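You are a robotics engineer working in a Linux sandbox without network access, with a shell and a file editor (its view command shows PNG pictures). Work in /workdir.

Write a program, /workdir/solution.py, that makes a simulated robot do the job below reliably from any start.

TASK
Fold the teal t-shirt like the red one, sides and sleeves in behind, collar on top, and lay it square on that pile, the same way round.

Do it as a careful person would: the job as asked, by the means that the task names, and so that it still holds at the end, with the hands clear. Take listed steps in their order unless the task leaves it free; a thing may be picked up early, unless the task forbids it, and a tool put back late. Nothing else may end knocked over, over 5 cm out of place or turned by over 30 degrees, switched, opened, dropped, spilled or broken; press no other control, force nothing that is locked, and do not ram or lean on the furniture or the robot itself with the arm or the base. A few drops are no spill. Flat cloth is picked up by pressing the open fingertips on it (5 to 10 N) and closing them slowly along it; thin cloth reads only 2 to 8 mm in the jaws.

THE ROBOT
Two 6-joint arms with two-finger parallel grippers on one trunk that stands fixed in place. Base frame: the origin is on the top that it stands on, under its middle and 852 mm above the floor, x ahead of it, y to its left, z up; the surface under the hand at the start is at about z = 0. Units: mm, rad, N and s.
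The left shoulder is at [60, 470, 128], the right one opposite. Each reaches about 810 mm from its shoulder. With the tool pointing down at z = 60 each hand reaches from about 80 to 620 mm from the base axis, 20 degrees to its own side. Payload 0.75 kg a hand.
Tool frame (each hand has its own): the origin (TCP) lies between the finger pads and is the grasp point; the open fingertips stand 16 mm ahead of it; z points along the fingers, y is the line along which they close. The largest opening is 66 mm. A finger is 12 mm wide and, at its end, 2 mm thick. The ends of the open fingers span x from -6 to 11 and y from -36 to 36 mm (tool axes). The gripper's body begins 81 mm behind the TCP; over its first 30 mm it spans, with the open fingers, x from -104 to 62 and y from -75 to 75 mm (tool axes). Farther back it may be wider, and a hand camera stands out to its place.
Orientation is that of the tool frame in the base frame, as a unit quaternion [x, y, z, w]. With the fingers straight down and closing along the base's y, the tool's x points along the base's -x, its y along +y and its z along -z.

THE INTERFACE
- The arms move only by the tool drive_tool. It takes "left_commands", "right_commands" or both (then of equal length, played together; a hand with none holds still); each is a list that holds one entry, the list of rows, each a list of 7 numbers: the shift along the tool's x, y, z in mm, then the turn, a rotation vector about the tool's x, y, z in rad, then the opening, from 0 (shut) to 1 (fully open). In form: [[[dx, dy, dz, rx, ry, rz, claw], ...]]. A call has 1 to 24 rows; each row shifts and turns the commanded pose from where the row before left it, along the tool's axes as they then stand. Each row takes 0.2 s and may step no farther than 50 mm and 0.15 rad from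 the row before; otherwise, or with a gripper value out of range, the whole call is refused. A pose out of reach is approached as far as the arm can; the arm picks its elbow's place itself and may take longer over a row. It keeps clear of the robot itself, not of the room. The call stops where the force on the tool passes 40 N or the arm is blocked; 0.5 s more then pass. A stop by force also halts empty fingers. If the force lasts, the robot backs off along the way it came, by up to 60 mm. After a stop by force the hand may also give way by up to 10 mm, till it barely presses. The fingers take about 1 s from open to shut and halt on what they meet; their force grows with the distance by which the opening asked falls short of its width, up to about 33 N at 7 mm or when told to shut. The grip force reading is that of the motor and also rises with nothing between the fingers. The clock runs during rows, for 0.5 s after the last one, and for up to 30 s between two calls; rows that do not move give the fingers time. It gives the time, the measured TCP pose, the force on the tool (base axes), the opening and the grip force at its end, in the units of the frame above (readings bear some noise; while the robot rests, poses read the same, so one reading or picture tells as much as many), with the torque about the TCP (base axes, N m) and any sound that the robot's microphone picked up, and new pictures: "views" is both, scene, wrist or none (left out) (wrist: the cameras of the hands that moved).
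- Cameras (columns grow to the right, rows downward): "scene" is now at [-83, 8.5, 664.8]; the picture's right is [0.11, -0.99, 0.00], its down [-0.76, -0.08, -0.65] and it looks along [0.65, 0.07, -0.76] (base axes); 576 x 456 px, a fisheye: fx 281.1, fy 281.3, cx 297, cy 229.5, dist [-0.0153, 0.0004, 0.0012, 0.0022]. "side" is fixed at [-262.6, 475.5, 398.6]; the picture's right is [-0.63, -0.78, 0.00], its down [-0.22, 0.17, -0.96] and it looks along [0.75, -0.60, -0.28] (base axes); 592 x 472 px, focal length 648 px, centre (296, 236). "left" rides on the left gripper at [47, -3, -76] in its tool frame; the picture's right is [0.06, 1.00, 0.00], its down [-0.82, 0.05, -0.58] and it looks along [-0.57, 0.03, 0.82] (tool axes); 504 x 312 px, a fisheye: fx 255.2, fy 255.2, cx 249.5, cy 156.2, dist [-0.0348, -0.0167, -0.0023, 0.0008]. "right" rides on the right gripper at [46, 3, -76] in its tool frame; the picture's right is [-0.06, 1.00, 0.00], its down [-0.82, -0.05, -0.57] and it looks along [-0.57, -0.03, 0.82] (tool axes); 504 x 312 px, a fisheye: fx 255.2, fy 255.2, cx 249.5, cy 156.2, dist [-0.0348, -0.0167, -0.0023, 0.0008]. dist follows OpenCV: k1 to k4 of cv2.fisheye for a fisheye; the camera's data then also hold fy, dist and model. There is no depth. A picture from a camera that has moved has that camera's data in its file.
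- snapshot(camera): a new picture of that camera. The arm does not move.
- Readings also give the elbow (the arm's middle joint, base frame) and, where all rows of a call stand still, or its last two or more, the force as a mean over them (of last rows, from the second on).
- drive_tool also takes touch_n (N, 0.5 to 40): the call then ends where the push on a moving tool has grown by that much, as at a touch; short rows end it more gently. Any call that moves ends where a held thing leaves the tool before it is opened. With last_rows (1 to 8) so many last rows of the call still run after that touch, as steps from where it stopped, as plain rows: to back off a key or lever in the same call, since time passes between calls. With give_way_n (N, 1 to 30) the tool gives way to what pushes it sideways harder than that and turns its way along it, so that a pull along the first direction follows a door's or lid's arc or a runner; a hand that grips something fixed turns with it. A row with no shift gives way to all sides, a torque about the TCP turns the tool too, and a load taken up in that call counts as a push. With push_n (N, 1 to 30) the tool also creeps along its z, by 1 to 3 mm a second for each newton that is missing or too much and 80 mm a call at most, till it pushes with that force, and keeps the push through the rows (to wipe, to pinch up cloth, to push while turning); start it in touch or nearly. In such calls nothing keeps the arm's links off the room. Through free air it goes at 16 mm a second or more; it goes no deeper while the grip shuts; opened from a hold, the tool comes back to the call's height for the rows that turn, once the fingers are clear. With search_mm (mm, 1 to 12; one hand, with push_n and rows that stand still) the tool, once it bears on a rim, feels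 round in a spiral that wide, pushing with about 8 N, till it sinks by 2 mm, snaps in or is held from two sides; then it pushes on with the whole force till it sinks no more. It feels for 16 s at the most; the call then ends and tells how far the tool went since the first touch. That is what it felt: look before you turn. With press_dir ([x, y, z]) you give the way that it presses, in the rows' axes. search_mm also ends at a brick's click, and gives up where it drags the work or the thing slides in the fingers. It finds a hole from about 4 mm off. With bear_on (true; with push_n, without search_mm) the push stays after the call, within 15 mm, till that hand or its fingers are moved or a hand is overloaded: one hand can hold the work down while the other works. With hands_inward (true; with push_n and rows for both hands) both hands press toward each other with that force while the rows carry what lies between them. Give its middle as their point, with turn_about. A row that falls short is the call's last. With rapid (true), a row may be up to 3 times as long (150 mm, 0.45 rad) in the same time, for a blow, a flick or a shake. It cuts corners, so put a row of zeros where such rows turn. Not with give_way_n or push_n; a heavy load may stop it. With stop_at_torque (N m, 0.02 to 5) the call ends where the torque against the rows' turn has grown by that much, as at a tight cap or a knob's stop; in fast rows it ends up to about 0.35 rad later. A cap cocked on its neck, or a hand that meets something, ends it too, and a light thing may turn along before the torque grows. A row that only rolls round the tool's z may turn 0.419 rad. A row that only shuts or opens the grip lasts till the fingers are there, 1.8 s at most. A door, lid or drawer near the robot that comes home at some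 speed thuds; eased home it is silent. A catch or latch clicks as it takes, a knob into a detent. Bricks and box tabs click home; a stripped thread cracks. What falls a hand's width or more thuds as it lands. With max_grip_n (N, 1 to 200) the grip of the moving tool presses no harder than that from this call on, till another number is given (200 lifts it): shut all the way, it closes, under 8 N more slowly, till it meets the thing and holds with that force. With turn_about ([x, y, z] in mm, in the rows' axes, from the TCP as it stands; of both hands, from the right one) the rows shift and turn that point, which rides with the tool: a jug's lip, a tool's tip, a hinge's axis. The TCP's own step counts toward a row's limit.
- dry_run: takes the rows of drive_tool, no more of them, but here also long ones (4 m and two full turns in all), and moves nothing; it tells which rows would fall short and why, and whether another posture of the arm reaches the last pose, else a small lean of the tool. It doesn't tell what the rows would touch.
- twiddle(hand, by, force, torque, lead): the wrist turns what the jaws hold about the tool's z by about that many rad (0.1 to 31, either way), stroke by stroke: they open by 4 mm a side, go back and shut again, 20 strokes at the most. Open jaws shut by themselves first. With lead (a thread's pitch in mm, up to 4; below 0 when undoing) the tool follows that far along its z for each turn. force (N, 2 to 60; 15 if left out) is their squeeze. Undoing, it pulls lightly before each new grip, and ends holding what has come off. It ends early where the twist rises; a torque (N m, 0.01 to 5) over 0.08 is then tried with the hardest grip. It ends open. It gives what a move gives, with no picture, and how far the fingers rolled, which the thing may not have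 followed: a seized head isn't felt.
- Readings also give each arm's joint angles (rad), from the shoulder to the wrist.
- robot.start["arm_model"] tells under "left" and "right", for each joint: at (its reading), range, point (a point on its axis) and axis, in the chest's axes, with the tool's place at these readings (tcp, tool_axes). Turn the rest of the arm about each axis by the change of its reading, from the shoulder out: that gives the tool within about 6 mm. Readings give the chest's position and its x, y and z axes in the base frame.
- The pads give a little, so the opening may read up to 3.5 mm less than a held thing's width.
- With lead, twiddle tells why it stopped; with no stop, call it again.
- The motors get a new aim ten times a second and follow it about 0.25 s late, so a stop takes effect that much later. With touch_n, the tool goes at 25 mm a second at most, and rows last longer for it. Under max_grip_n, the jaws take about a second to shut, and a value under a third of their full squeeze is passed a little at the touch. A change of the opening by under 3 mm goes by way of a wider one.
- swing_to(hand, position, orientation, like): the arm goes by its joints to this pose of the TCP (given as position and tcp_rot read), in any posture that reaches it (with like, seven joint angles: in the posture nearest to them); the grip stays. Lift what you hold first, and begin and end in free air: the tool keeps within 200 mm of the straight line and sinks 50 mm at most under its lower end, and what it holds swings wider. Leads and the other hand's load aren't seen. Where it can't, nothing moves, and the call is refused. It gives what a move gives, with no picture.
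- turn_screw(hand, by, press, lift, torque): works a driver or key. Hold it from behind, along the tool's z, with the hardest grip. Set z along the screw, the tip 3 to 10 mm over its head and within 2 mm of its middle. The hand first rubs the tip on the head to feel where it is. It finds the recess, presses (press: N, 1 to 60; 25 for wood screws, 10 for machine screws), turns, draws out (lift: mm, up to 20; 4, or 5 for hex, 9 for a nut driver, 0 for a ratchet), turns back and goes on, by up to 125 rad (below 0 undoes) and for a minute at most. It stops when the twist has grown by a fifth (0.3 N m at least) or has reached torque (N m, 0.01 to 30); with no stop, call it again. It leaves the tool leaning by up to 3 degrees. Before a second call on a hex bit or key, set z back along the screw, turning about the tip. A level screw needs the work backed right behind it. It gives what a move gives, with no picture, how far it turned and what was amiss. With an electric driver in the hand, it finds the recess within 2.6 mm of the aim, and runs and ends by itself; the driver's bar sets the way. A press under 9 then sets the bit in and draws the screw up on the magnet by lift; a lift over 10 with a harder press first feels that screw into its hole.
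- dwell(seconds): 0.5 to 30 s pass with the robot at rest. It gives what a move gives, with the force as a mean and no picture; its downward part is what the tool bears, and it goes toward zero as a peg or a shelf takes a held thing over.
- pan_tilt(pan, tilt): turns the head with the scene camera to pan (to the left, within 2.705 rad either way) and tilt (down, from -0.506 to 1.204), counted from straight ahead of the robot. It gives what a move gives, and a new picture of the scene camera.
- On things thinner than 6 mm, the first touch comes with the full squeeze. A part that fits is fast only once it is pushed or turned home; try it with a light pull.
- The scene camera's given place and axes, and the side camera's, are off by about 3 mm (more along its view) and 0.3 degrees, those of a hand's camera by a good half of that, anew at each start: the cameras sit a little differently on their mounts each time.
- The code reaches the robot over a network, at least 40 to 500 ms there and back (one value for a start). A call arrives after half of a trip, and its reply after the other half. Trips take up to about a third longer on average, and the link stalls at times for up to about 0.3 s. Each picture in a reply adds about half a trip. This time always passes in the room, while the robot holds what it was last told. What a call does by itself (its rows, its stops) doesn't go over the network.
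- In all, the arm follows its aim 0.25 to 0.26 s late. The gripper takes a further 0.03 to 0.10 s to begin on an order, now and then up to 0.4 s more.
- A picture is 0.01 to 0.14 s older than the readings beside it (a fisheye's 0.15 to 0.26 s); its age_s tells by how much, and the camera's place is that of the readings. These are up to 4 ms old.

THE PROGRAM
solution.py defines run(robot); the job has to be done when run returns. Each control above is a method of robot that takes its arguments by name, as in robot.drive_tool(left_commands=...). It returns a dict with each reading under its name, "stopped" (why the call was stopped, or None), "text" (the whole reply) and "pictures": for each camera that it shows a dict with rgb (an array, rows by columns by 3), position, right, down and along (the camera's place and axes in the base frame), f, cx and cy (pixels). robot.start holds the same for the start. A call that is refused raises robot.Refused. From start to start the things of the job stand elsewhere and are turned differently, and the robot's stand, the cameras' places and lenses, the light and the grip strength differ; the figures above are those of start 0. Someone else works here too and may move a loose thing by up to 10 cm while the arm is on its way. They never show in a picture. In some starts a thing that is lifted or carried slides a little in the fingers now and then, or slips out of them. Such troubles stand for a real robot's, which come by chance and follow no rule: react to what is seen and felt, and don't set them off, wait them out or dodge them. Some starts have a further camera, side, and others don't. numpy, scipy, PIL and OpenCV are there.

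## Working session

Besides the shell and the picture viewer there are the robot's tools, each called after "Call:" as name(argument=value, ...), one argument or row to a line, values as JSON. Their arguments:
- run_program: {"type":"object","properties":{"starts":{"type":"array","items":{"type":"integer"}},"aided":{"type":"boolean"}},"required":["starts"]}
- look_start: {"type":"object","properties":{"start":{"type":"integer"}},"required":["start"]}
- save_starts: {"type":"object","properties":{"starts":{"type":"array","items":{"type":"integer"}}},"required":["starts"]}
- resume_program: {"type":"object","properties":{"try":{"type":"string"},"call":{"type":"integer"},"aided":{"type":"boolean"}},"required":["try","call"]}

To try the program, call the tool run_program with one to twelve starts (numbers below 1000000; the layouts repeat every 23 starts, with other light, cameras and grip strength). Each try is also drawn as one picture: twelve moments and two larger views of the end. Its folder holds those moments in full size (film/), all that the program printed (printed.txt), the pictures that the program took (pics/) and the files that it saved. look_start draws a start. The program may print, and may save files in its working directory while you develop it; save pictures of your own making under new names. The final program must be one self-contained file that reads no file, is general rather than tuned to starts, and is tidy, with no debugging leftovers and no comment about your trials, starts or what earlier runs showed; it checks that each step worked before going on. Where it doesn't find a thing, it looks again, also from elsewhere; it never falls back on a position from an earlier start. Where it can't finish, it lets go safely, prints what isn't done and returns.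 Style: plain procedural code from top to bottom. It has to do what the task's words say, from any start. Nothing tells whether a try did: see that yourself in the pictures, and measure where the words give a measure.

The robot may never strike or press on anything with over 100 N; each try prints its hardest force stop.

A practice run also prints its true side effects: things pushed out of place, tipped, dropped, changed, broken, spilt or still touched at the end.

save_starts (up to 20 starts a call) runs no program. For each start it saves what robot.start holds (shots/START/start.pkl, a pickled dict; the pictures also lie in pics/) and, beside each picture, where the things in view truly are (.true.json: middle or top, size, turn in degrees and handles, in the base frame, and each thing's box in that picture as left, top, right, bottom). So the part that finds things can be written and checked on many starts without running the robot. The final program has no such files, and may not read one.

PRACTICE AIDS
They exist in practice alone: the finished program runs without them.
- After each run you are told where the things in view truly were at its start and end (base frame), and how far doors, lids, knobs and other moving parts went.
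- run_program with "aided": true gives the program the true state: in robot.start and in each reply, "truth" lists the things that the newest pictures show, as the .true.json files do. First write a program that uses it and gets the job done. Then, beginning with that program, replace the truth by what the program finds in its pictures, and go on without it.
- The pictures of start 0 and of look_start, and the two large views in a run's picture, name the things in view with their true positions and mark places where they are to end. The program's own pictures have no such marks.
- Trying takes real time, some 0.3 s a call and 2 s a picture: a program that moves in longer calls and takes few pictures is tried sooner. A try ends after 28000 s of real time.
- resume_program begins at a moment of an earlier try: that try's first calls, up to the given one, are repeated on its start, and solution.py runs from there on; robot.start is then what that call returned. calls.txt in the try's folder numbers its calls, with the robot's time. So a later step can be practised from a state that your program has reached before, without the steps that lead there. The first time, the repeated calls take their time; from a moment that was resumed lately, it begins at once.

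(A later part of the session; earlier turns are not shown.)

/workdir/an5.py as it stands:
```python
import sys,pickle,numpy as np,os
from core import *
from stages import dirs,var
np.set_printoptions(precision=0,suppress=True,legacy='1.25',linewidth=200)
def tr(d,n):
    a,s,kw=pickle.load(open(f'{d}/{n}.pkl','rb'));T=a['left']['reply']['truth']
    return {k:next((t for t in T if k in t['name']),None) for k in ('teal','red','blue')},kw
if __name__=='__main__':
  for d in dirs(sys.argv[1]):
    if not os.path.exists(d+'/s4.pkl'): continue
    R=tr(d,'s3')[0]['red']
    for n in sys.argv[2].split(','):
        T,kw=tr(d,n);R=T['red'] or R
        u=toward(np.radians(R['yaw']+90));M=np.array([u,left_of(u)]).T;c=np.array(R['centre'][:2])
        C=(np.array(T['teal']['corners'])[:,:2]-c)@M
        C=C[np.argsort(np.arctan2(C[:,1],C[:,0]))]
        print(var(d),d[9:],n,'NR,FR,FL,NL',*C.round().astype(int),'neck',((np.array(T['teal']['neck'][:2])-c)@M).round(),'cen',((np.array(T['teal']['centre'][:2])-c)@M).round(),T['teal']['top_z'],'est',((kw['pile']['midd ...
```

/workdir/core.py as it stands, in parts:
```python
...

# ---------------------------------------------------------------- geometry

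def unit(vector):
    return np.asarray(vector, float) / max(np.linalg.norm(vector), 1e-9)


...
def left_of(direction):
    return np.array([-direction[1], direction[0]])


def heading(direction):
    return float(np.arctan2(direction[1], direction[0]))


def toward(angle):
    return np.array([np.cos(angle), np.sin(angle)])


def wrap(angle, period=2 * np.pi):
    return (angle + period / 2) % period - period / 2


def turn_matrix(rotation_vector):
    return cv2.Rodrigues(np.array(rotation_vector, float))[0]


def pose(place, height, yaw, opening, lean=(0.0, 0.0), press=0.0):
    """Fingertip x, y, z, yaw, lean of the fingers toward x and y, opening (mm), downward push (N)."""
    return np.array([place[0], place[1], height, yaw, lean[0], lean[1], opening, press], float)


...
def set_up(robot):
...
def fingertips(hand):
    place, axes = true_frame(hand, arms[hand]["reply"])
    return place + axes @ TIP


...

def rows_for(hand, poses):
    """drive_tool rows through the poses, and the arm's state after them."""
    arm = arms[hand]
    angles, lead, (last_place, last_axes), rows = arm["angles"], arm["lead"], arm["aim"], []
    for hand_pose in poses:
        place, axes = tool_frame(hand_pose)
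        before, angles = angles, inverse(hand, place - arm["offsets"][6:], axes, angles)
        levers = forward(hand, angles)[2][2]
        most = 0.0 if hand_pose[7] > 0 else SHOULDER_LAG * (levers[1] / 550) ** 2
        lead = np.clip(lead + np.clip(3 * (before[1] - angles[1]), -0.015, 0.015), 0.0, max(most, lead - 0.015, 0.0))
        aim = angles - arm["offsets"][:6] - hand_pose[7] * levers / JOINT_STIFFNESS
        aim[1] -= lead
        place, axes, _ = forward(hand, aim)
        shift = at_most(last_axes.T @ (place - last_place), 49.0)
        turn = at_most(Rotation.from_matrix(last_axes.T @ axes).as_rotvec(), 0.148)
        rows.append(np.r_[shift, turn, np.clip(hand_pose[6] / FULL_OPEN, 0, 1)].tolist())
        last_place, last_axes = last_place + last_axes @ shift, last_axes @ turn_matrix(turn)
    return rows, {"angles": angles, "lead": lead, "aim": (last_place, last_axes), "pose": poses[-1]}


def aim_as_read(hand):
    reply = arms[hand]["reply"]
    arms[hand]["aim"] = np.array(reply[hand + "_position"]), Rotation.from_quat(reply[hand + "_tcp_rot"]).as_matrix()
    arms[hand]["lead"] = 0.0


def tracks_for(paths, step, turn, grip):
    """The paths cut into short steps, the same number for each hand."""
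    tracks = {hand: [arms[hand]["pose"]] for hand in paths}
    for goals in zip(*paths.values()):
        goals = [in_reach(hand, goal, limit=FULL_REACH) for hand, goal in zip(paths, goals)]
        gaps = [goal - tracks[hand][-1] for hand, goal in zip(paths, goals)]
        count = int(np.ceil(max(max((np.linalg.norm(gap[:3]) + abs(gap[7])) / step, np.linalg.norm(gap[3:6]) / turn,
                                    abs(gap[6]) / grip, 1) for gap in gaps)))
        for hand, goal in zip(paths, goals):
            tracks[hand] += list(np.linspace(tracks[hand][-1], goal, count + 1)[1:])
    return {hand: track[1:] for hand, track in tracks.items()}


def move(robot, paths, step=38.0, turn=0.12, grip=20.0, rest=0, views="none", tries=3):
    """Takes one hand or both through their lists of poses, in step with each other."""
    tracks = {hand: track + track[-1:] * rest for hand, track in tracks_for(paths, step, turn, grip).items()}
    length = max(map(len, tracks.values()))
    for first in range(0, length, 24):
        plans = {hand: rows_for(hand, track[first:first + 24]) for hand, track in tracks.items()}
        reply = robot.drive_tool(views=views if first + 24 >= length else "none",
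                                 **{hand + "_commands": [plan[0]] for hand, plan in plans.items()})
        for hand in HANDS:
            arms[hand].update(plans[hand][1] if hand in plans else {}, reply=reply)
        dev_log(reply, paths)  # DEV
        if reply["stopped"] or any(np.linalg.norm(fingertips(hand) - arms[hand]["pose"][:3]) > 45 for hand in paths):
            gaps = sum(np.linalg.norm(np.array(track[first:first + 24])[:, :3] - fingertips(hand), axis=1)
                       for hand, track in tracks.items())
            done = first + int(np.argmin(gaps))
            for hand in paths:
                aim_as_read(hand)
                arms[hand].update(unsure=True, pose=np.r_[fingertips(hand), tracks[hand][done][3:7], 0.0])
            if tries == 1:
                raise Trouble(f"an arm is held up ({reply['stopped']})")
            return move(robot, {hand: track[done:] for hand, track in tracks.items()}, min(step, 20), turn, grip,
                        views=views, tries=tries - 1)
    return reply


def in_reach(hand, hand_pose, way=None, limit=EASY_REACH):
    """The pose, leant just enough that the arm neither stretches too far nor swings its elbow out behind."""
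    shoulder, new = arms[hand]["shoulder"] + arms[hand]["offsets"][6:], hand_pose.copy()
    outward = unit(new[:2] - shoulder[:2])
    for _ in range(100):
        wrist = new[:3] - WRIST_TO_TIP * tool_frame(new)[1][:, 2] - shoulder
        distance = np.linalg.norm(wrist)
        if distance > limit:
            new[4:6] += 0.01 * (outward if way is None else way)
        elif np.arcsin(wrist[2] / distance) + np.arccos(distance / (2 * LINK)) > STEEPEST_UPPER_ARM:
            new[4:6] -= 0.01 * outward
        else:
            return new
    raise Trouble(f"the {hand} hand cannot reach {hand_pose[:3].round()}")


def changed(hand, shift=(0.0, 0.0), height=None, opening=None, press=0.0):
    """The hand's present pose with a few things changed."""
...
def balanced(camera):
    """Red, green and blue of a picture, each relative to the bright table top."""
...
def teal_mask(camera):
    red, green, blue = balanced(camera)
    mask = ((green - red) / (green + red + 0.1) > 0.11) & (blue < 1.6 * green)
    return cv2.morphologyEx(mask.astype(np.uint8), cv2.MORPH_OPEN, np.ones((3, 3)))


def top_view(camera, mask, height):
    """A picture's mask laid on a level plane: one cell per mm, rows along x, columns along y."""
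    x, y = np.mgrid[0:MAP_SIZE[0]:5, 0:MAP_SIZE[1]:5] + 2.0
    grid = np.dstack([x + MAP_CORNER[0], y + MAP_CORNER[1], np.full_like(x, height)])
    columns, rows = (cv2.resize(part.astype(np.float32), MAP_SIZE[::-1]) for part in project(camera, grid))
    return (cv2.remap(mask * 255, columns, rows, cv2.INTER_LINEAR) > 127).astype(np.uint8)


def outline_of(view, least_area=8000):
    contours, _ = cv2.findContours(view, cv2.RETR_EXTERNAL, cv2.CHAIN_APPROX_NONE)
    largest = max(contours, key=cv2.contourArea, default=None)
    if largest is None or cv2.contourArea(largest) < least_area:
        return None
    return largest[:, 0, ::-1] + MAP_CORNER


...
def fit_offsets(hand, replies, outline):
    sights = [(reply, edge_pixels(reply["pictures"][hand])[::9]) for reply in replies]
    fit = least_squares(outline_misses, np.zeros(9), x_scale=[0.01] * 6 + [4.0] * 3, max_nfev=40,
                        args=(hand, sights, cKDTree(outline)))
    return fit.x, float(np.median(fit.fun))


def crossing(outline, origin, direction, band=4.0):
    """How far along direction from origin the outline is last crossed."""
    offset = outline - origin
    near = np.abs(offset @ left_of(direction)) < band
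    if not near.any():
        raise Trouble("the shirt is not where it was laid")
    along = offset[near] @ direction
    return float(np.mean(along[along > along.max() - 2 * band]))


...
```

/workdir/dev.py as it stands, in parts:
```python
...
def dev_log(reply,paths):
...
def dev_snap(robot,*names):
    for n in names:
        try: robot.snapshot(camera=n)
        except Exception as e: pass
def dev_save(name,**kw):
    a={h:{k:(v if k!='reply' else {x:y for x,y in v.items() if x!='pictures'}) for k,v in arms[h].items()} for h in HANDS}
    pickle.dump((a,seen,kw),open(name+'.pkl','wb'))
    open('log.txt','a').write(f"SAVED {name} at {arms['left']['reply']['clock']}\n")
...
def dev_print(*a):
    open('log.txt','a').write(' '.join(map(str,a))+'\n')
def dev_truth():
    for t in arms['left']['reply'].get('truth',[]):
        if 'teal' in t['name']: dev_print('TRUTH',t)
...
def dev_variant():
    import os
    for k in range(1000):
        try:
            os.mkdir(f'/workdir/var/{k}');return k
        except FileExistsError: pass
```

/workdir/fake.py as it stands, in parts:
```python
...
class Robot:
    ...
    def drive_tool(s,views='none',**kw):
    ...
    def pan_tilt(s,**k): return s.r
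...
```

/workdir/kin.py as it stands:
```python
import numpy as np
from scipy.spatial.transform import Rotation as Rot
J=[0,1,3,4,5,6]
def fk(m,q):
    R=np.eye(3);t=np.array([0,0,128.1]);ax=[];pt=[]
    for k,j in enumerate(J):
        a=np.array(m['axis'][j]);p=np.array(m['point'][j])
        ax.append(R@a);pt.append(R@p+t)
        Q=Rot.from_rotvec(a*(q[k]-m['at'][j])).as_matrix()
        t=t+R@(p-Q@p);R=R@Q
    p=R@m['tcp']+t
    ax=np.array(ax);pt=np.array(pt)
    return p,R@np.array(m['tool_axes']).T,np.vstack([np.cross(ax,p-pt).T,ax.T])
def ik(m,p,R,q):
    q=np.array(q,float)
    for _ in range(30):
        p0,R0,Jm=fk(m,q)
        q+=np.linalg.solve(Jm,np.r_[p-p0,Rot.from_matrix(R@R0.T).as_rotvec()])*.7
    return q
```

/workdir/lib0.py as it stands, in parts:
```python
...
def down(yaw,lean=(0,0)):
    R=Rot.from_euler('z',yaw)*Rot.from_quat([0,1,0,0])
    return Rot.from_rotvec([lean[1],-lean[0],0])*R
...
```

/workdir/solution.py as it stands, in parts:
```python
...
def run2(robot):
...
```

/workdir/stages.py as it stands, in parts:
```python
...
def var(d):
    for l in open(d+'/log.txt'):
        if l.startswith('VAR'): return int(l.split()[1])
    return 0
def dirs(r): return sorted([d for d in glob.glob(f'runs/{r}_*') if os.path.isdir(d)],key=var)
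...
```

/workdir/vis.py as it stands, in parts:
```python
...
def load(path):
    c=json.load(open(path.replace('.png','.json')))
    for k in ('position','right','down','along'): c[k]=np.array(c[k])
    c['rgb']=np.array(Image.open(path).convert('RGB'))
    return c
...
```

View /workdir/m1.png

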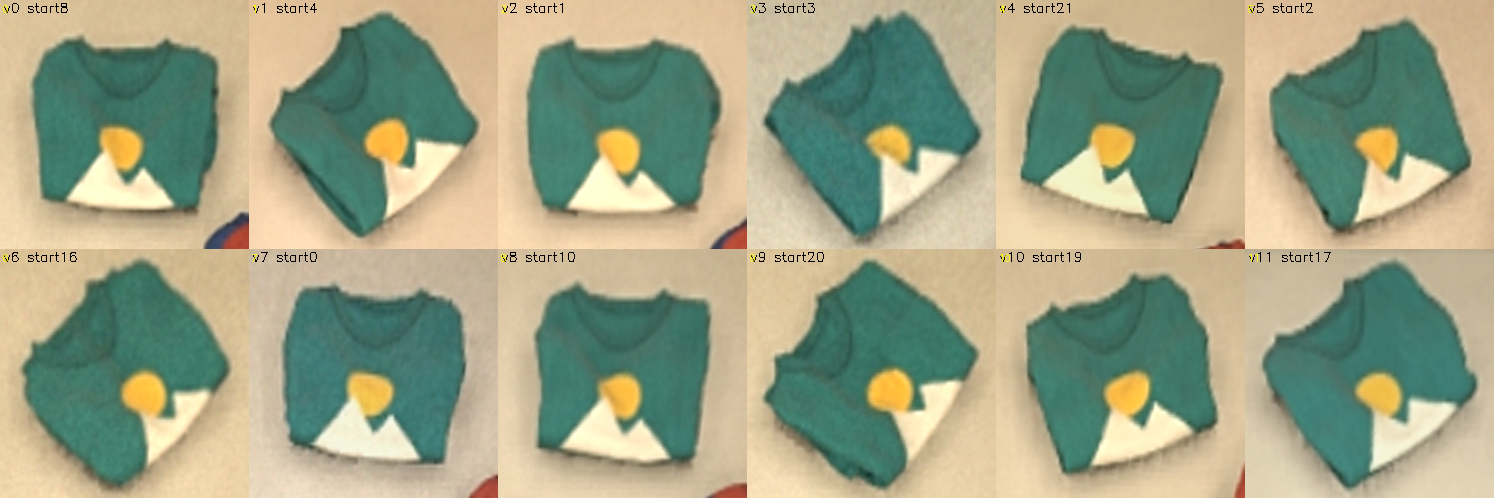

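```bash
cd /workdir && python3 - <<'E'
s=open('core.py').read()
head='''"""Folds the teal t-shirt like the red one and lays it on that pile.

The shirt lies face down. Its sides are folded onto its back and the collar half is laid over the hem half.
The packet is then turned round on the table and drawn onto the pile by one corner.
Every step looks first, acts only if there is still something to do, and is repeated till the look shows it done.
"""
import cv2
import numpy as np
from scipy.interpolate import CubicHermiteSpline
from scipy.optimize import least_squares
from scipy.spatial import cKDTree
from scipy.spatial.transform import Rotation

HANDS = ("left", "right")
SIDE = {"left": 1, "right": -1}
OTHER = {"left": "right", "right": "left"}
JOINTS = [0, 1, 3, 4, 5, 6]
JOINT_STIFFNESS = np.array([43, 265, 227, 30, 37, 10]) * 1000.0  # N mm per rad
SHOULDER_LAG = 0.027  # rad by which a rising shoulder stays behind its aim
WRIST_TO_TIP = 216.0
LINK = 303.0
FULL_REACH = 594.0
LONG_REACH = 582.0
EASY_REACH = 572.0
STEEPEST_UPPER_ARM = 1.75
FULL_OPEN = 66.0
EMPTY_JAWS = 1.0
TIP = np.array([2.0, 0.0, 16.0])
UP = np.array([0.0, 0.0, 1.0])

HEAD_POSITIONS = [(0.0, 1.05), (-0.4, 0.95), (0.4, 0.95), (0.0, 0.8), (0.0, 1.05)]
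MAP_CORNER = np.array([-100.0, -650.0])
MAP_SIZE = (800, 1250)

PILE_TOP = 41.0
PILE_RIM = 28.0  # height at which the top shirt of the pile is widest
ROUNDS = 9  # looks that one step may take

arms = {}
seen = {}
shirt = {}


class Trouble(Exception):
    """The job cannot go on."""


class Mishap(Trouble):
    """A move has failed, but can be made again after a new look."""


'''
body=s[s.index('# ---------------------------------------------------------------- geometry'):s.index('def crossing')]
body=body.replace('''def turn_matrix''','''def turned(vector, angle):
    return vector * np.cos(angle) + left_of(vector) * np.sin(angle)


def axes_of(up):
    return np.array([up, left_of(up)])


def turn_matrix''')
body=body.replace('''    return {hand: track[1:] for hand, track in tracks.items()}''','''    return {hand: [in_reach(hand, stop, limit=FULL_REACH) for stop in track[1:]] for hand, track in tracks.items()}''')
a=body.index('def move(');b=body.index('def in_reach')
body=body[:a]+'''def progress(paths):
    """Index of the poses that the hands are nearest to."""
    return int(np.argmin(sum(np.linalg.norm(np.array(path)[:, :3] - fingertips(hand), axis=1)
                             for hand, path in paths.items())))


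def move(robot, paths, step=38.0, turn=0.12, grip=20.0, rest=0, views="none", holding=False, tries=3):
    """Takes one hand or both through their lists of poses, in step with each other."""
    tracks = {hand: track + track[-1:] * rest for hand, track in tracks_for(paths, step, turn, grip).items()}
    length = max(map(len, tracks.values()))
    for first in range(0, length, 24):
        parts = {hand: track[first:first + 24] for hand, track in tracks.items()}
        plans = {hand: rows_for(hand, part) for hand, part in parts.items()}
        reply = robot.drive_tool(views=views if first + 24 >= length else "none",
                                 **{hand + "_commands": [plan[0]] for hand, plan in plans.items()})
        for hand in HANDS:
            arms[hand].update(plans[hand][1] if hand in plans else {}, reply=reply)
        dev_log(reply, paths)  # DEV
        held_up = reply["stopped"] or any(np.linalg.norm(fingertips(hand) - parts[hand][-1][:3]) > 45 for hand in paths)
        if held_up:
            done = first + progress(parts)
            for hand in paths:
                aim_as_read(hand)
                arms[hand].update(unsure=True, pose=np.r_[fingertips(hand), tracks[hand][done][3:7], 0.0])
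        if holding and min(map(width, paths)) < EMPTY_JAWS:
            raise Mishap("the cloth has slipped out of the fingers")
        if held_up and tries == 1:
            raise Trouble(f"an arm is held up ({reply['stopped']})")
        if held_up:
            return move(robot, {hand: track[done:] for hand, track in tracks.items()}, min(step, 20), turn, grip,
                        0, views, holding, tries - 1)
    return reply


'''+body[b:]
body=body.replace('''def rows_for''','''def distance_from(hand, place):
    return np.linalg.norm(place - (arms[hand]["shoulder"] + arms[hand]["offsets"][6:])[:2])


def rows_for''')
open('base.py','w').write(head+body)
E
cat > task.py <<'E'
def red_mask(camera):
    red, green, _ = balanced(camera)
    return ((red - green) / (red + green + 0.15) > 0.19).astype(np.uint8)


def teal_view(camera, low, high):
    """Top view of teal cloth whose edges lie between two heights."""
    mask = teal_mask(camera)
    return top_view(camera, mask, low) & top_view(camera, mask, high)


def red_view(camera):
    return cv2.morphologyEx(top_view(camera, red_mask(camera), PILE_RIM), cv2.MORPH_OPEN, np.ones((5, 5)))


def cells_of(outline):
    return np.round(outline - MAP_CORNER)[:, ::-1].astype(np.int32)


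def filled(outline):
    return cv2.fillPoly(np.zeros(MAP_SIZE, np.uint8), [cells_of(outline)], 1)


def middle_of(outline):
    return np.argwhere(filled(outline)).mean(axis=0) + MAP_CORNER


def hull_of(outline):
    return outline_of(filled(cv2.convexHull(cells_of(outline))[:, 0, ::-1] + MAP_CORNER))


def crossing(outline, origin, direction, band=4.0):
    """How far along direction from origin the outline is last crossed."""
    offset = outline - origin
    near = np.abs(offset @ left_of(direction)) < band
    if not near.any():
        raise Mishap("the shirt does not have the shape that it should")
    along = offset[near] @ direction
    return float(np.mean(along[along > along.max() - 2 * band]))


def overhang(view, outline, directions):
    """How far the thing in the view reaches past its former outline in each direction."""
    _, labels = cv2.connectedComponents(cv2.morphologyEx(view, cv2.MORPH_OPEN, np.ones((7, 7))))
    points = np.argwhere(np.isin(labels, np.unique(labels[filled(outline) > 0])) & (labels > 0)) + MAP_CORNER
    return (np.vstack([points, outline]) @ directions.T).max(axis=0) - (outline @ directions.T).max(axis=0)


# ---------------------------------------------------------------- finding the things

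def side_lines(outline, middle, up):
    """Centre line, direction and mean width given by the two sides of a folded shirt."""
    for _ in range(2):
        across, stations = left_of(up), np.linspace(-50, 50, 11)
        left = np.array([crossing(outline, middle + up * station, across) for station in stations])
        right = np.array([crossing(outline, middle + up * station, -across) for station in stations])
        slope, shift = np.polyfit(stations, (left - right) / 2, 1)
        middle, up = middle + across * shift, unit(up + across * slope)
    return middle, up, np.mean(left + right)


def folded_shape(outline, up):
    """Middle, direction to the collar and size of a folded shirt, given that direction roughly."""
    middle, up, breadth = side_lines(outline, middle_of(outline), up)
    stations = np.linspace(-50, 50, 11)
    fold = [crossing(outline, middle + left_of(up) * station, -up) for station in stations]
    up = unit(up + left_of(up) * np.polyfit(stations, fold, 1)[0] / 2)
    length = ((outline - middle) @ up).max() + np.mean(fold)
    return {"middle": middle + up * (length / 2 - np.mean(fold)), "up": up, "width": breadth, "length": length,
            "outline": outline}


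def find_pile(camera):
    """The folded red shirt; its collar is at the end whose corners slope away."""
    contours, _ = cv2.findContours(red_view(camera), cv2.RETR_EXTERNAL, cv2.CHAIN_APPROX_NONE)
    for contour in sorted(contours, key=cv2.contourArea, reverse=True):
        corners = cv2.boxPoints(cv2.minAreaRect(contour))[:, ::-1] + MAP_CORNER
        sides = np.linalg.norm(corners[1:3] - corners[:2], axis=1)
        if sides.min() > 140 and sides.max() < 260 and cv2.contourArea(contour) > 0.55 * sides.prod():
            outline = hull_of(contour[:, 0, ::-1] + MAP_CORNER)
            gaps = cKDTree(outline).query(corners)[0]
            end = int(np.argmax(gaps + np.roll(gaps, 1)))
            return folded_shape(outline, unit(corners[end] + corners[end - 1] - 2 * corners.mean(axis=0)))
    return None


def follow_pile(camera):
    """The partly hidden pile, shifted by as much as red shows outside its outline."""
    pile = seen["pile"]
    directions = np.vstack([axes_of(pile["up"]), -axes_of(pile["up"])])
    shift = overhang(red_view(camera), pile["outline"], directions) @ directions
    return dict(pile, middle=pile["middle"] + shift, outline=pile["outline"] + shift)


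def find_packet(outline):
    """The folded teal shirt; its white print leaves a notch in the outline at the end away from the collar."""
    hull = hull_of(outline)
    notch = outline_of(cv2.erode(filled(hull) & (1 - filled(outline)), np.ones((9, 9))), 400)
    if notch is None:
        raise Mishap("the front of the shirt does not show on top")
    rough = heading(middle_of(hull) - middle_of(notch))
    corners = cv2.boxPoints(cv2.minAreaRect(cells_of(hull)))[:, ::-1]
    return folded_shape(hull, toward(rough + wrap(heading(corners[1] - corners[0]) - rough, np.pi / 2)))


def spot(lie, along, across):
    """The place on a shirt that lies so far up from the middle of its hem and so far to the left."""
    return lie["hem"] + lie["up"] * along + left_of(lie["up"]) * across


def edge_at(along, side):
    """How far the shirt reaches from its centre line, to the left (1) or right (-1)."""
    return crossing(shirt["shape"], np.array([along, 0.0]), np.array([0.0, side]))


def measure_shirt(outline):
    """Finds the spread-out shirt's hem and direction from its line of symmetry."""
    middle, tree = middle_of(outline), cKDTree(outline)
    offset = outline[::6] - middle
    ways = [toward(angle) for angle in np.radians(np.arange(-90, 90, 0.5))]
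    up = ways[np.argmin([tree.query(middle + 2 * np.outer(offset @ way, way) - offset)[0].mean() for way in ways])]
    if offset[np.argmax(np.abs(offset @ left_of(up)))] @ up < 0:
        up = -up
    hem = middle - up * crossing(outline, middle, -up, 30)
    shape = (outline - hem) @ axes_of(up).T
    cuff = (shape[shape[:, 1].argmax(), 0] + shape[shape[:, 1].argmin(), 0]) / 2
    shirt.update(hem=hem, up=up, shape=shape, landmarks=shape[::8], length=shape[:, 0].max(),
                 stations={"hem": 22.0, "cuff": cuff - 18})


def landmark_misses(guess, tree):
    return tree.query(guess[:2] + shirt["landmarks"] @ axes_of(toward(guess[2])))[0]


def follow_shirt(outline):
    """Finds the shirt again by the part of its outline that no fold has changed."""
    tree = cKDTree(outline)
    by_middle = outline.mean(axis=0) - shirt["shape"].mean(axis=0) @ axes_of(shirt["up"])
    fits = [least_squares(landmark_misses, np.r_[hem, heading(shirt["up"]) + turn], x_scale=[1, 1, 0.004],
                          loss="soft_l1", f_scale=3.0, max_nfev=40, args=(tree,))
            for hem in (shirt["hem"], by_middle) for turn in (0.0, -0.3, 0.3)]
    best = fits[np.argmin([fit.cost for fit in fits])]
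    dev_print("follow", best.x, np.median(best.fun))  # DEV
    if np.median(best.fun) > 10:
        raise Mishap("the shirt is crumpled")
    shape = (outline - best.x[:2]) @ axes_of(toward(best.x[2])).T
    shirt.update(hem=best.x[:2], up=toward(best.x[2]), shape=shape, landmarks=shape[::8])


def pile_gap(points):
    pile = seen["pile"]
    offset = np.abs((points - pile["middle"]) @ axes_of(pile["up"]).T) - [pile["length"] / 2, pile["width"] / 2]
    return offset.max(axis=-1).min()


def park(robot):
    """Takes both hands out of the way and returns the scene camera's picture."""
    reply = move(robot, {hand: [in_reach(hand, changed(hand, height=max(110, arms[hand]["pose"][2]))),
                                pose([320, 410 * SIDE[hand]], 230, -0.8 * SIDE[hand], 40)] for hand in HANDS},
                 views="scene")
    for hand in HANDS:
        if arms[hand]["unsure"]:
            aim_as_read(hand)
            arms[hand]["unsure"] = False
    return reply["pictures"]["scene"]


def look(robot, low, high, pile_bare=True):
    """Returns the teal shirt's outline and notes the pile; turns the head if either is not to be seen."""
    camera = park(robot)
    for pan, tilt in HEAD_POSITIONS[1:]:
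        outline = outline_of(teal_view(camera, low, high))
        pile = find_pile(camera) if pile_bare else follow_pile(camera)
        if outline is not None and pile is not None:
            seen.update(scene=camera, outline=outline, heights=(low, high), pile=pile)
            dev_truth()  # DEV
            return outline
        camera = robot.pan_tilt(pan=pan, tilt=tilt)["pictures"]["scene"]
    raise Trouble("the teal shirt or the pile is not to be seen")


def check_unmoved(camera):
    directions = np.array([toward(angle) for angle in np.arange(8) * np.pi / 4])
    dev_print("unmoved", overhang(teal_view(camera, *seen["heights"]), seen["outline"], directions).max(), follow_pile(camera)["middle"] - seen["pile"]["middle"])  # DEV
    if overhang(teal_view(camera, *seen["heights"]), seen["outline"], directions).max() > 8:
        raise Mishap("the shirt has been moved")
    if np.linalg.norm(follow_pile(camera)["middle"] - seen["pile"]["middle"]) > 8:
        raise Mishap("the pile has been moved")


# ---------------------------------------------------------------- handling cloth

def lowered(hand_pose, height, press=0.0):
    return np.r_[hand_pose[:2], height, hand_pose[3:7], press]


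def edge_grip(edge, out, yaw, depth, tilt):
    """One finger depth in from the cloth's edge and one outside it, tilted so that the outer one is lower."""
    opening = depth + 12.0
    return {"pose": pose(edge + out * (opening / 2 - depth), 0, yaw, opening, -out * tilt), "out": out}


def release(robot, sweeps):
    """Opens the hands a little and wipes the pinched edges down flat, each by its sweep."""
    paths = {}
    for hand, sweep in sweeps.items():
        height = arms[hand]["pose"][2]
        paths[hand] = [in_reach(hand, changed(hand, sweep * part, height + rise, 24))
                       for part, rise in ((0.2, 0), (0.9, 8), (1.0, 60))]
    move(robot, paths, step=15, grip=6)


def pinch(robot, grips, thickness, level=0.0, press=6.0):
    """Picks up edges: the inner finger pins the cloth while the outer one scoops the edge against it."""
    reply = move(robot, {hand: [in_reach(hand, lowered(grip["pose"], level + 90))] for hand, grip in grips.items()},
                 views="scene")
    check_unmoved(reply["pictures"]["scene"])
    move(robot, {hand: [lowered(grip["pose"], level + thickness + 18)] for hand, grip in grips.items()}, step=25)
    move(robot, {hand: [lowered(grip["pose"], level - 2, press)] for hand, grip in grips.items()}, step=9, rest=1)
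    move(robot, {hand: [changed(hand, grip["out"] * (2 - grip["pose"][6] / 2), fingertips(hand)[2] - press, 0, press + 1)]
                 for hand, grip in grips.items()}, grip=6, rest=1)
    move(robot, {hand: [changed(hand, height=level + 14)] for hand in grips}, step=22)
    if min(map(width, grips)) < EMPTY_JAWS:
        release(robot, {hand: grip["out"] * 25 for hand, grip in grips.items()})
        raise Mishap("the fingers have missed the cloth")


def swing_over(robot, grips, paths, sweeps, step):
    """Carries pinched edges along their paths and lets go; after an early slip it lays them back instead."""
    try:
        move(robot, paths, step=step, holding=True)
    except Mishap as mishap:
        print(mishap)
        done = progress(paths)
        if done < 0.6 * max(map(len, paths.values())):
            move(robot, {hand: path[done::-1] for hand, path in paths.items()}, step=step)
            sweeps = {hand: grip["out"] * 25 for hand, grip in grips.items()}
        else:
            move(robot, {hand: path[done:] for hand, path in paths.items()}, step=step)
    release(robot, sweeps)


def slide(robot, places, shift, turn, thickness, lean=0.0):
    """Presses both hands on the cloth, and shifts and turns it about the point between them."""
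    middle = (places["left"] + places["right"]) / 2
    paths = {hand: [] for hand in HANDS}
    for hand in HANDS:
        for part in np.linspace(0, 1, 4 + int(6 * abs(turn))):
            place = middle + shift * part + turned(places[hand] - middle, turn * part) * (1 + 0.02 * part)
            yaw = turn * (part - 0.5) - SIDE[hand] * np.pi / 2
            paths[hand].append(in_reach(hand, pose(place, 0, yaw, 42, toward(yaw) * lean), limit=LONG_REACH))
    square = {hand: pose(arms[hand]["pose"][:2] / 2 + places[hand] / 2, 130, -SIDE[hand] * np.pi / 2, 42,
                         (0, -SIDE[hand] * lean)) for hand in HANDS}
    reply = move(robot, {hand: [in_reach(hand, square[hand]), in_reach(hand, lowered(paths[hand][0], 80))]
                         for hand in HANDS}, views="scene")
    check_unmoved(reply["pictures"]["scene"])
    move(robot, {hand: [lowered(paths[hand][0], thickness + 18)] for hand in HANDS}, step=25)
    move(robot, {hand: [lowered(paths[hand][0], thickness / 5, 2.5)] for hand in HANDS}, step=9, rest=1)
    move(robot, {hand: [lowered(stop, fingertips(hand)[2] - 5, 2.5) for stop in paths[hand]]
                 + [in_reach(hand, lowered(paths[hand][-1], 60))] for hand in HANDS}, step=16, turn=0.145)


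def pat(robot, places, yaw, level=0.0):
    """Presses the open fingertips on each place in turn."""
    paths = {hand: [] for hand in places}
    for hand, row in places.items():
        for place in row:
            above = in_reach(hand, pose(place, level + 45, yaw[hand], 60, toward(yaw[hand]) * 0.45))
            paths[hand] += [above, lowered(above, level + 15), lowered(above, level + 2, 5), lowered(above, level + 2, 5), above]
    move(robot, {hand: [in_reach(hand, lowered(path[0], level + 90))] for hand, path in paths.items()})
    move(robot, paths, step=25)


# ---------------------------------------------------------------- bringing the shirt within reach

def shortfalls(lie, fold):
    """By how many mm a lie of the shirt misses each need of a fold ("left", "right" or "half")."""
    points = lie["hem"] + shirt["shape"][::15] @ axes_of(lie["up"])
    farthest, gap, skew = points[:, 0].max(), pile_gap(points), abs(heading(lie["up"]))
    if fold == "half":
        return np.array([115 - lie["hem"][0], farthest - 560, 55 - gap, (skew - 0.2) * 200,
                         abs(lie["hem"][1]) - 60, abs(spot(lie, shirt["length"], 0)[1]) - 60])
    corner, cuff = (spot(lie, *shirt["edges"][part]) for part in ("hem", "cuff"))
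    most_x, least_gap, most_skew = (595, 35, 0.35) if fold == "right" else (545, 12, 0.15)
    return np.array([distance_from(OTHER[fold], corner) - EASY_REACH - 3, distance_from(fold, cuff) - EASY_REACH + 15,
                     120 - corner[0], 115 - lie["hem"][0], farthest - most_x, least_gap - gap, (skew - most_skew) * 200])


def best_lie(fold):
    lies = [{"hem": np.array([x, y], float), "up": toward(angle)}
            for x in range(120, 200, 10) for y in range(-50, 200, 10) for angle in np.arange(-0.3, 0.31, 0.05)]
    costs = [np.maximum(shortfalls(lie, fold) + 10, 0).sum()
             + 0.03 * sum(np.linalg.norm(spot(lie, end, 0) - spot(shirt, end, 0)) for end in (0, shirt["length"]))
             for lie in lies]
    return lies[np.argmin(costs)]


def make_room(robot, fold):
    """Slides the shirt to where the fold can be made, with the hands on its leading side. False if it lies well."""
    now = np.maximum(shortfalls(shirt, fold), 0).sum()
    goal = best_lie(fold)
    dev_print("room", fold, now, goal, np.maximum(shortfalls(goal, fold), 0).sum())  # DEV
    if now < np.maximum(shortfalls(goal, fold), 0).sum() + (25 if shirt.get("slid for") == fold else 8):
        return False
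    corners = {(end, side): (along, side * part * edge_at(along, side)) for side in (1, -1)
               for end, along, part in (("hem", 55, 0.65), ("chest", shirt["stations"]["cuff"] + 20, 0.7))}
    pairs = [{"left": corners["chest", 1], "right": corners["chest", -1]},
             {"left": corners["chest", 1], "right": corners["hem", 1]},
             {"left": corners["hem", -1], "right": corners["chest", -1]},
             {"left": corners["hem", 1], "right": corners["hem", -1]}]
    pairs = [pair for pair in pairs if np.linalg.norm(np.subtract(pair["left"], pair["right"])) > 240]
    centre = spot(shirt, shirt["length"] / 2, 0)
    leads = [min(unit(spot(shirt, *corner) - centre) @ (spot(goal, *corner) - spot(shirt, *corner))
                 for corner in pair.values()) for pair in pairs]
    pair = pairs[np.argmax(leads)]
    between = np.mean(list(pair.values()), axis=0)
    dev_print("pair", pair, leads)  # DEV
    slide(robot, {hand: spot(shirt, *pair[hand]) for hand in HANDS}, spot(goal, *between) - spot(shirt, *between),
          heading(goal["up"]) - heading(shirt["up"]), 10)
    shirt.update(goal, **{"slid for": fold})
    return True


# ---------------------------------------------------------------- the steps

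def calibrate(robot):
    """Learns where the hands truly are, by matching the shirt's outline in their cameras to the scene camera's."""
    outline = look(robot, 4, 4)
    x, y = np.clip(outline.mean(axis=0), [280, 0], [380, 80])
    tours = {"left": [((x, y + 230), 220, -1.57), ((x + 70, y + 200), 120, -0.3), ((x - 110, y + 170), 130, -2.3),
                      ((x + 10, 30), 170, -0.6), ((230, -40), 150, -2.0)],
             "right": [((230, 50), 150, 2.0), ((x + 10, -10), 170, 0.9), ((x - 90, y - 190), 140, 2.2),
                       ((x + 60, y - 330), 160, 1.3), ((x, y - 380), 240, 1.57)]}
    replies = [move(robot, {hand: [pose(*stop, FULL_OPEN)] for hand, stop in zip(tours, stops)}, rest=4, views="wrist")
               for stops in zip(*tours.values())]
    check_unmoved(park(robot))
    fits = {hand: fit_offsets(hand, replies, outline) for hand in HANDS}
    dev_print(fits)  # DEV
    if max(miss for _, miss in fits.values()) > 0.7:
        return False
    for hand in HANDS:
        arms[hand]["offsets"] = fits[hand][0]
    measure_shirt(outline)
    return True


def fold_side(robot, side, parts, lines):
    """Lays the hem corner, the sleeve or both over onto the back, about the fold lines."""
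    out, depth = left_of(shirt["up"]) * side, 22.0
    grips = {hand: edge_grip(spot(shirt, *shirt["edges"][part]), out, heading(shirt["up"]), depth, 0.07)
             for hand, part in parts.items()}
    shirt["landmarks"] = shirt["landmarks"][shirt["landmarks"][:, 1] * side < 60]
    pinch(robot, grips, 5)
    paths = {hand: [] for hand in parts}
    for hand, part in parts.items():
        radius = max(abs(shirt["edges"][part][1]) - depth - lines[part], 5)
        for share in np.linspace(0, 1, 11):
            stop = changed(hand, -out * radius * (1 - np.cos(np.pi * share)),
                           13 + 0.75 * radius * np.sin(np.pi * share) + share * (2 if part == "cuff" else -2))
            stop[4:6] *= 1 - share
            paths[hand].append(in_reach(hand, stop, limit=max(EASY_REACH, FULL_REACH - 100 * share)))
    swing_over(robot, grips, paths, {hand: -out * 40 for hand in parts}, 22)


def fold_sides(robot):
    """Folds in whatever still lies outside the width of the pile, on the right first."""
    follow_shirt(look(robot, 4, 6))
    half = seen["pile"]["width"] / 2
    lines = {"hem": half + V["hh"], "cuff": half + V["hc"]}
    for hand in ("right", "left"):
        side = SIDE[hand]
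        shirt["edges"] = {part: (along, side * edge_at(along, side)) for part, along in shirt["stations"].items()}
        outside = [part for part in ("cuff", "hem") if side * shirt["edges"][part][1] > half + 25]
        if outside:
            if not make_room(robot, hand):
                fold_side(robot, side, dict(zip((hand, OTHER[hand]), outside)), lines)
            return False
    return True


def fold_in_half(robot):
    """Takes the shoulders by their outer edges and lays them on the hem, rolling the hands to turn the collar over."""
    outline = look(robot, 4, 10)
    if np.ptp(outline @ shirt["up"]) < 0.7 * shirt["length"]:
        packet, pile = find_packet(outline), seen["pile"]
        dev_save("s2", pk=packet); dev_snap(robot, "side")  # DEV
        if max(abs(packet[measure] - pile[measure]) for measure in ("width", "length")) > 60:
            raise Trouble("the folded shirt is far from the size of the pile")
        return True
    follow_shirt(outline)
    if make_room(robot, "half"):
        return False
    if V["pat"] and not shirt.get("patted"):  # DEV
        shirt["patted"] = 1  # DEV
        pat(robot, {h: [spot(shirt, s, SIDE[h] * (edge_at(s, SIDE[h]) - 6)) for s in (50, 80, 170, 200, 290, 320)] for h in HANDS}, {h: heading(shirt["up"]) - SIDE[h] * np.pi / 2 for h in HANDS})  # DEV
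        return False  # DEV
    dev_save("s1")  # DEV
    up, neck = shirt["up"], crossing(outline, shirt["hem"], shirt["up"], 10)
    along = neck - V["cs"]
    dev_print("strip", neck, [(round(edge_at(s, 1)), round(edge_at(s, -1))) for s in (20, 100, 190, 280, 345)])  # DEV
    grips = {}
    for hand, side in SIDE.items():
        grips[hand] = edge_grip(spot(shirt, along, side * edge_at(along - 8, side)), left_of(up) * side, heading(up),
                                V["cd"], 0.25)
        grips[hand]["pose"] = in_reach(hand, grips[hand]["pose"], up, LONG_REACH)
    pinch(robot, grips, 12)
    pull, radius = max(0, 150 - shirt["hem"][0]), along - neck / 2 - V["cf"]
    paths = {hand: [] for hand in HANDS}
    for hand, side in SIDE.items():
        out, first_lean = left_of(up) * side, up * (arms[hand]["pose"][4:6] @ up)
        for share in np.linspace(0, 1, 17):
            place = fingertips(hand)[:2] + up * (pull - radius * (1 - np.cos(np.pi * share))) + out * V["co"] * min(1, 4 * share)
            lean = first_lean * max(0, 1 - 3 * share) - out * np.interp(share, [0, 0.25, 0.6, 0.9], [0.25, 0.65, 0.65, 0.4])
            paths[hand].append(in_reach(hand, pose(place, 14 + V["ch"] * radius * np.sin(np.pi * share) + 11 * share,
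                                                   heading(up) - side * 3.05 * min(1, share / 0.85), 0, lean)))
    swing_over(robot, grips, paths, {hand: grip["out"] * (V["cd"] + 8) for hand, grip in grips.items()}, 28)
    return False


def ramp():
    """Middle and heading from which the packet can be drawn onto the pile, as nearly along its diagonal as may be."""
    pile = seen["pile"]
    diagonal = heading(pile["up"]) + np.arctan2(pile["width"], pile["length"])
    for bend in sorted(np.arange(-0.6, 1.3, 0.05), key=abs):
        middle = pile["middle"] + 290 * toward(diagonal + bend)
        if max(distance_from(hand, middle) for hand in HANDS) < 665 and 250 < middle[0] < 460:
            return middle, heading(pile["up"]) + 1.6 * bend
    raise Trouble("there is no room beside the pile")


def turn_round(robot):
    """Turns the packet on the table, a quarter turn at a time, and brings it to the ramp."""
    packet = find_packet(look(robot, 5, 18))
    goal, angle = ramp()
    turn = wrap(angle - heading(packet["up"]))
    dev_print("turn", packet["middle"], turn, goal)  # DEV
    if abs(turn) < 0.17 and np.linalg.norm(goal - packet["middle"]) < 25:
        return True
    if abs(turn) > 1.9:
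        turn, goal = turn / 2, np.array([330.0, max(packet["middle"][1], goal[1], 20)])
    slide(robot, {hand: packet["middle"] + 68 * toward((SIDE[hand] * np.pi - turn * 1.05) / 2) for hand in HANDS},
          goal - packet["middle"], turn * 1.05, 25, 0.45)
    return False


def edge_misses(packet, pile):
    """How far the packet's far, left, near and right edges lie outside those of the pile."""
    directions = np.vstack([axes_of(pile["up"]), -axes_of(pile["up"])])
    return (packet["outline"] @ directions.T).max(axis=0) - (pile["outline"] @ directions.T).max(axis=0)


def draw_onto_pile(robot, packet, pile):
    """Lifts the near right corner and tows the packet, which follows it like a trailer with its axle behind the middle."""
    hand, depth, axle = "right", V["gd"], 40.0
    out = -toward(heading(packet["up"]) + np.arctan2(pile["width"], pile["length"]))
    last_out = turned(out, heading(pile["up"]) - heading(packet["up"]))
    corner = crossing(packet["outline"], packet["middle"], out, 5)
    from_shoulder = pile["middle"] + last_out * corner - arms[hand]["shoulder"][:2]
    yaw = 1 + wrap(heading(out) + np.copysign(np.pi / 2, from_shoulder @ left_of(last_out)) - 1)
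    pinch(robot, {hand: edge_grip(packet["middle"] + out * corner, out, yaw, depth, 0.2)}, 25)
    ends = [packet["middle"] - out * axle, pile["middle"] - last_out * (axle - 10)]
    distance = np.linalg.norm(ends[1] - ends[0])
    track = CubicHermiteSpline([0, 1], ends, [out * distance * 0.8, last_out * distance * 1.2])
    path = [changed(hand, height=30)]
    for share in np.linspace(0, 1, 21)[1:]:
        way = unit(track(share, 1))
        height = np.interp(share * distance, [0, 35, 120, distance - V["Hd"], distance], [70, 125, V["H"], V["H"], 70])
        place = track(share) + way * (axle + corner - depth - 0.25 * (height - 62))
        path.append(in_reach(hand, pose(place, height, yaw + wrap(heading(way) - heading(out)), 0)))
    path.append(lowered(path[-1], PILE_TOP + 13))
    seen["scene"] = move(robot, {hand: path}, step=22, holding=True, rest=1, views="scene")["pictures"]["scene"]
    dev_save("c2", pk=packet, pile=pile, tip=fingertips(hand))  # DEV
    release(robot, {hand: last_out * 10})


def lay_on_pile(robot):
    if shirt.get("laid"):
        packet = find_packet(look(robot, 46, 59, False))
        dev_save("s4", pk=packet, pile=seen["pile"]); dev_snap(robot, "side", "right")  # DEV
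        dev_print("misses", edge_misses(packet, seen["pile"]))  # DEV
        return True
    packet = find_packet(look(robot, 5, 18))
    dev_save("s3", pk=packet)  # DEV
    draw_onto_pile(robot, packet, seen["pile"])
    shirt["laid"] = 1
    return False


def let_go(robot):
    """Lays down whatever the hands hold and opens them."""
    holders = [hand for hand in HANDS if arms[hand]["pose"][6] < 10]
    if holders:
        move(robot, {hand: [changed(hand, height=25 + PILE_TOP * (pile_gap(fingertips(hand)[:2]) < 30))]
                     for hand in holders}, step=20)
        release(robot, {hand: np.zeros(2) for hand in holders})


def carry_out(robot, step):
    """Repeats a step till it finds nothing left to do."""
    for _ in range(ROUNDS):
        try:
            if step(robot):
                return
        except Mishap as mishap:
            print(mishap)
            dev_print("Trouble", mishap)  # DEV
            let_go(robot)
    raise Trouble("it has not come right after several goes")


def run(robot):
    set_up(robot)
    robot.pan_tilt(pan=HEAD_POSITIONS[0][0], tilt=HEAD_POSITIONS[0][1])
    for step in (calibrate, fold_sides, fold_in_half, turn_round, lay_on_pile):
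        carry_out(robot, step)
E
cat > tail.py <<'E'

V={};run2=run
def run(robot):
    k=dev_variant()%12
    V.update(hh=1,hc=[-10,-16][k//6],cs=28,cd=[24,30,36][k%3],co=3,cf=2,ch=[.75,.45][k//3%2],pat=k%2,gd=32,H=[130,150,175][k//4],Hd=[40,80][k//2%2])
    dev_print('VAR',k,V);print(k)
    try: run2(robot)
    except Exception as e:
        import traceback;dev_print(traceback.format_exc());print(repr(e)[:80])
E
cat > fake2.py <<'E'
"""Offline run with ideal outlines instead of pictures."""
import sys,os,numpy as np,cv2,json
from fake import Robot
os.makedirs('/tmp/f',exist_ok=True);os.chdir('/tmp/f');open('log.txt','w')
G={};exec(compile(open('/workdir/solution.py').read(),'/workdir/solution.py','exec'),G)
rf=G['rows_for'];G['_last']={}
def rows_for(h,p):
    o=rf(h,p);G['_last'][h]=o[1]['angles'];return o
G['rows_for']=rows_for;G['fit_offsets']=lambda *a:(np.zeros(9),0.2)
n=int(sys.argv[1]);T=json.load(open(f'/workdir/shots/{n}/pics/000_scene.true.json'));T=T if isinstance(T,list) else T['things']
t=[x for x in T if 'teal' in x['name']][0];hem=np.array(t['own_corners'])[:2,:2].mean(0);up=G['unit'](np.array(t['neck'][:2])-hem)
L=[(0,150),(232,151),(220,190),(301,238),(360,127),(395,50),(378,0)];S=[(0,87),(375,82),(395,50),(378,0)];m=lambda p:[(a,-b) for a,b in p[::-1]]
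PK=[(150,0),(190,55),(190,90),(15,90),(0,50),(12,0)]
st={'o':hem,'u':up,'p':L+m(L)}
G['teal_view']=lambda *a:G['filled'](st['o']+np.array(st['p'],float)@G['axes_of'](st['u']))
def after(name,f):
    g=G[name]
    def w(*a,**k):
        r=g(*a,**k);f(*a);return r
    G[name]=w
def slid(r,pl,shift,turn,*a):
    c=(pl['left']+pl['right'])/2;turn/=1.04;st.update(o=c+shift+G['turned'](st['o']-c,turn),u=G['turned'](st['u'],turn))
after('slide',slid)
after('fold_side',lambda r,side,*a:st.update(p=(L if side<0 else S)+m(S)))
after('swing_over',lambda r,g,p,s,step:step==28 and st.update(p=PK+m(PK)))
after('draw_onto_pile',lambda r,pk,pile,*a:st.update(o=pile['middle']+95*pile['up'],u=-pile['up']))
rb=Robot(n);rb.arms=G['arms'];rb.G=G;G['run'](rb);print('time',round(rb.t))
E
cat > build.sh <<'E'
#!/bin/bash
cd /workdir; cat base.py task.py dev.py tail.py > solution.py
for n in "$@"; do python3 fake2.py $n 2>&1 | tail -4 | tr '\n' ' '; done; rm -rf var; mkdir var
E
chmod +x build.sh; time ./build.sh 0 2 3 4 16 20 21 10; grep -E "pair|room|turn|Error|Trouble" /tmp/f/log.txt | cut -c1-220
```

```text
0 time 188 1 time 204 2 time 187 3 time 201 4 time 184 5 time 202 6 time 197 7 time 217 room right 24.60256486321758 {'hem': array([140., 160.]), 'up': array([ 0.98, -0.2 ])} 0.0
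pair {'left': (303.36450774745674, 164.17089252603432), 'right': (303.36450774745674, -164.40696092633428)} [0.6729535403897726, -12.77433046018048, -25.543438922406597]
room right 0.0 {'hem': array([140., 160.]), 'up': array([ 0.98, -0.2 ])} 0.0
room left 220.3629697860354 {'hem': array([140., -40.]), 'up': array([1. , 0.1])} 12.712037806629723
pair {'left': (55, -56.037475270682755), 'right': (303.36450774745674, -58.00841850781306)} [-112.04614550110342, 13.83175642509471]
room left 14.620022482198578 {'hem': array([140., -50.]), 'up': array([1. , 0.1])} 2.909542903629017
room half 31.0097282887709 {'hem': array([140.,  10.]), 'up': array([ 1., -0.])} 0.0
pair {'left': (303.36450774745674, 58.083410298660894), 'right': (55, 56.38841042225284)} [7.875301398549334, -14.381155422926382]
room half 0.0 {'hem': array([140.,  10.]), 'up': array([1.  , 0.05])} 0.0
room half 0.0 {'hem': array([140.,  10.]), 'up': array([1.  , 0.05])} 0.0
turn [235.33   9.99] 3.024875353364056 [401.36 -88.93]
turn [330.21  20.02] 1.5013278070934248 [401.36 -88.93]
turn [401.39 -88.98] -0.01523598920811775 [401.36 -88.93]
real	1m7.678s
user	1m13.759s
sys	0m3.277s
```

```bash
cd /workdir && cat > an8.py <<'E'
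from an5 import *
G={};exec(open('solution.py').read(),G);globals().update(G)
np.set_printoptions(precision=0,linewidth=200)
E=[]
for r in ('010','011'):
  for d in dirs(r):
    if not os.path.exists(d+'/s1.pkl'): continue
    R=tr(d,'s1')[0]['red'];c=pickle.load(open(d+'/s1.pkl','rb'))[1]['scene']
    u=toward(np.radians(R['yaw']+90));M=axes_of(u).T
    p=find_pile(c);E.append(np.r_[(p['middle']-R['centre'][:2])@M,np.degrees(heading(p['up']@M)),p['length'],p['width']])
print(np.mean(E,0).round(1).tolist(),np.std(E,0).round(1).tolist())
for d in dirs('011'):
    o=[]
    for n,h in (('s2',(5,18)),('s3',(5,18)),('s4',(46,59))):
        c=pickle.load(open(f'{d}/{n}.pkl','rb'))[1]['scene'];T=tr(d,n)[0]['teal'];C=np.array(T['corners'])[:,:2]
        if n=='s3': seen['pile']=find_pile(c)
        pk=find_packet(outline_of(teal_view(c,*h)));M=axes_of(pk['up']).T
        o.append(np.r_[(C.mean(0)-pk['middle'])@M,(T['neck'][:2]-pk['middle'])@M,pk['length'],pk['width']].round().astype(int))
    p=follow_pile(c);print(var(d),*o,p['middle']-seen['pile']['middle'],edge_misses(pk,p))
E
python3 an8.py
```

```text
[4.3, 1.2, 1.8, 183.7, 172.9] [2.5, 2.2, 0.5, 1.4, 2.8]
0 [-12  -2  88   2 197 206] [ -7   4  91   7 182 208] [ -2   3  90   7 185 212] [0. 0.] [ 5. 15.  8. 29.]
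1 [ -8   1  88  -4 196 200] [-14   3  83   5 192 197] [ -9   3  85   4 189 216] [0. 0.] [ 2. 24. 18. 17.]
2 [  0   2  96  13 200 214] [-13  -2  83   8 183 214] [-11   3  85   6 189 220] [0. 0.] [-0. 28. 17. 25.]
3 [  2   3  95   2 196 203] [-12  13  78  11 189 201] [ -6   4  78  -2 184 204] [0. 0.] [-0. 15.  0. 23.]
4 [ -3   1  96   4 197 198] [-15  -9  84  -9 185 201] [ -9  -2  84  -7 191 212] [-5.  1.] [11. 15. -5. 27.]
5 [ -4   2  93   5 202 201] [-13  -1  82   4 189 196] [ -7   1  83   0 182 210] [0. 0.] [-3. 27.  2. 14.]
6 [ -3   4  84   6 190 213] [ -3   2  82   6 187 212] [  3  11  80  10 185 229] [0. 0.] [ 1. 30. 12. 24.]
7 [ -1  -2  93   1 195 200] [-11  -3  81   3 183 203] [ -7   5  83   6 187 203] [0. 0.] [-7. 29. 14.  8.]
8 [ -6  -2  90  12 203 197] [-10  -6  85   5 184 193] [ -3  -1  86   1 185 202] [-4.  2.] [15. 10. -5. 24.]
9 [ -4  -2  91   1 197 210] [ -8   7  82  11 192 210] [ -7   0  84   4 180 213] [0. 0.] [-1. 23. -5. 18.]
10 [ -3   2  91   5 199 205] [-13   2  79   2 187 201] [ -5   2  82  -2 185 207] [0. 0.] [-0. 10.  1. 29.]
11 [ -5   5  94   5 196 210] [-15   6  86   9 187 208] [-13  -2  86  -2 187 224] [0. 0.] [-2. 39. 14. 11.]
```

```bash
cd /workdir && sed -i 's/(5,18)/(10,26)/g; s/(46,59)/(50,66)/' an8.py && python3 an8.py
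```

```text
[4.3, 1.2, 1.8, 183.7, 172.9] [2.5, 2.2, 0.5, 1.4, 2.8]
0 [-15  -2  85   3 194 203] [ -2   4  96   7 177 205] [  0   1  93   4 182 208] [0. 0.] [ 1. 16.  8. 24.]
1 [-11   2  84  -3 193 197] [-11  -1  86   0 189 193] [ -8  -3  85  -2 187 211] [0. 0.] [-0. 27. 18.  9.]
2 [ -4   3  92  13 197 211] [ -8  -2  88   7 179 211] [ -8   0  87   3 186 217] [0. 0.] [-4. 30. 18. 21.]
3 [ -1   4  92   2 192 200] [ -8   9  82   7 186 197] [ -1   3  82  -4 179 201] [0. 0.] [-7. 15.  2. 20.]
4 [ -6   1  92   5 194 195] [-10  -8  89  -9 180 199] [ -6  -3  87  -9 187 209] [-5.  1.] [ 7. 15. -4. 24.]
5 [ -7   3  90   6 198 198] [ -9  -5  87   0 185 192] [ -4  -3  86  -5 179 206] [0. 0.] [-8. 29.  3.  9.]
6 [ -7   5  80   6 187 210] [  0  -2  86   2 184 207] [  3   5  80   4 183 224] [0. 0.] [-1. 33. 12. 17.]
7 [ -4  -1  90   2 190 197] [ -6  -3  86   3 178 201] [ -4   2  86   3 183 200] [0. 0.] [-12.  30.  15.   4.]
8 [ -9  -1  87  13 199 194] [ -4  -7  90   5 179 191] [  1  -3  90   0 181 199] [-4.  2.] [ 9. 10. -3. 21.]
9 [ -7  -2  88   2 193 208] [ -6   2  84   6 189 206] [ -3  -3  89   1 176 209] [0. 0.] [-7. 24. -2. 13.]
10 [ -7   3  87   6 194 203] [ -8  -1  84   0 183 197] [ -1   0  86  -3 180 204] [0. 0.] [-6. 10.  3. 26.]
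11 [ -8   6  90   7 192 207] [-10   2  91   5 183 204] [-10  -6  89  -6 185 219] [0. 0.] [-6. 41. 15.  4.]
```

```bash
cd /workdir && sed -i 's/look(robot, 5, 18)/look(robot, 8, 23)/; s/look(robot, 46, 59, False)/look(robot, 48, 63, False)/' task.py && ./build.sh 1
```

```text
0 time 186 
```

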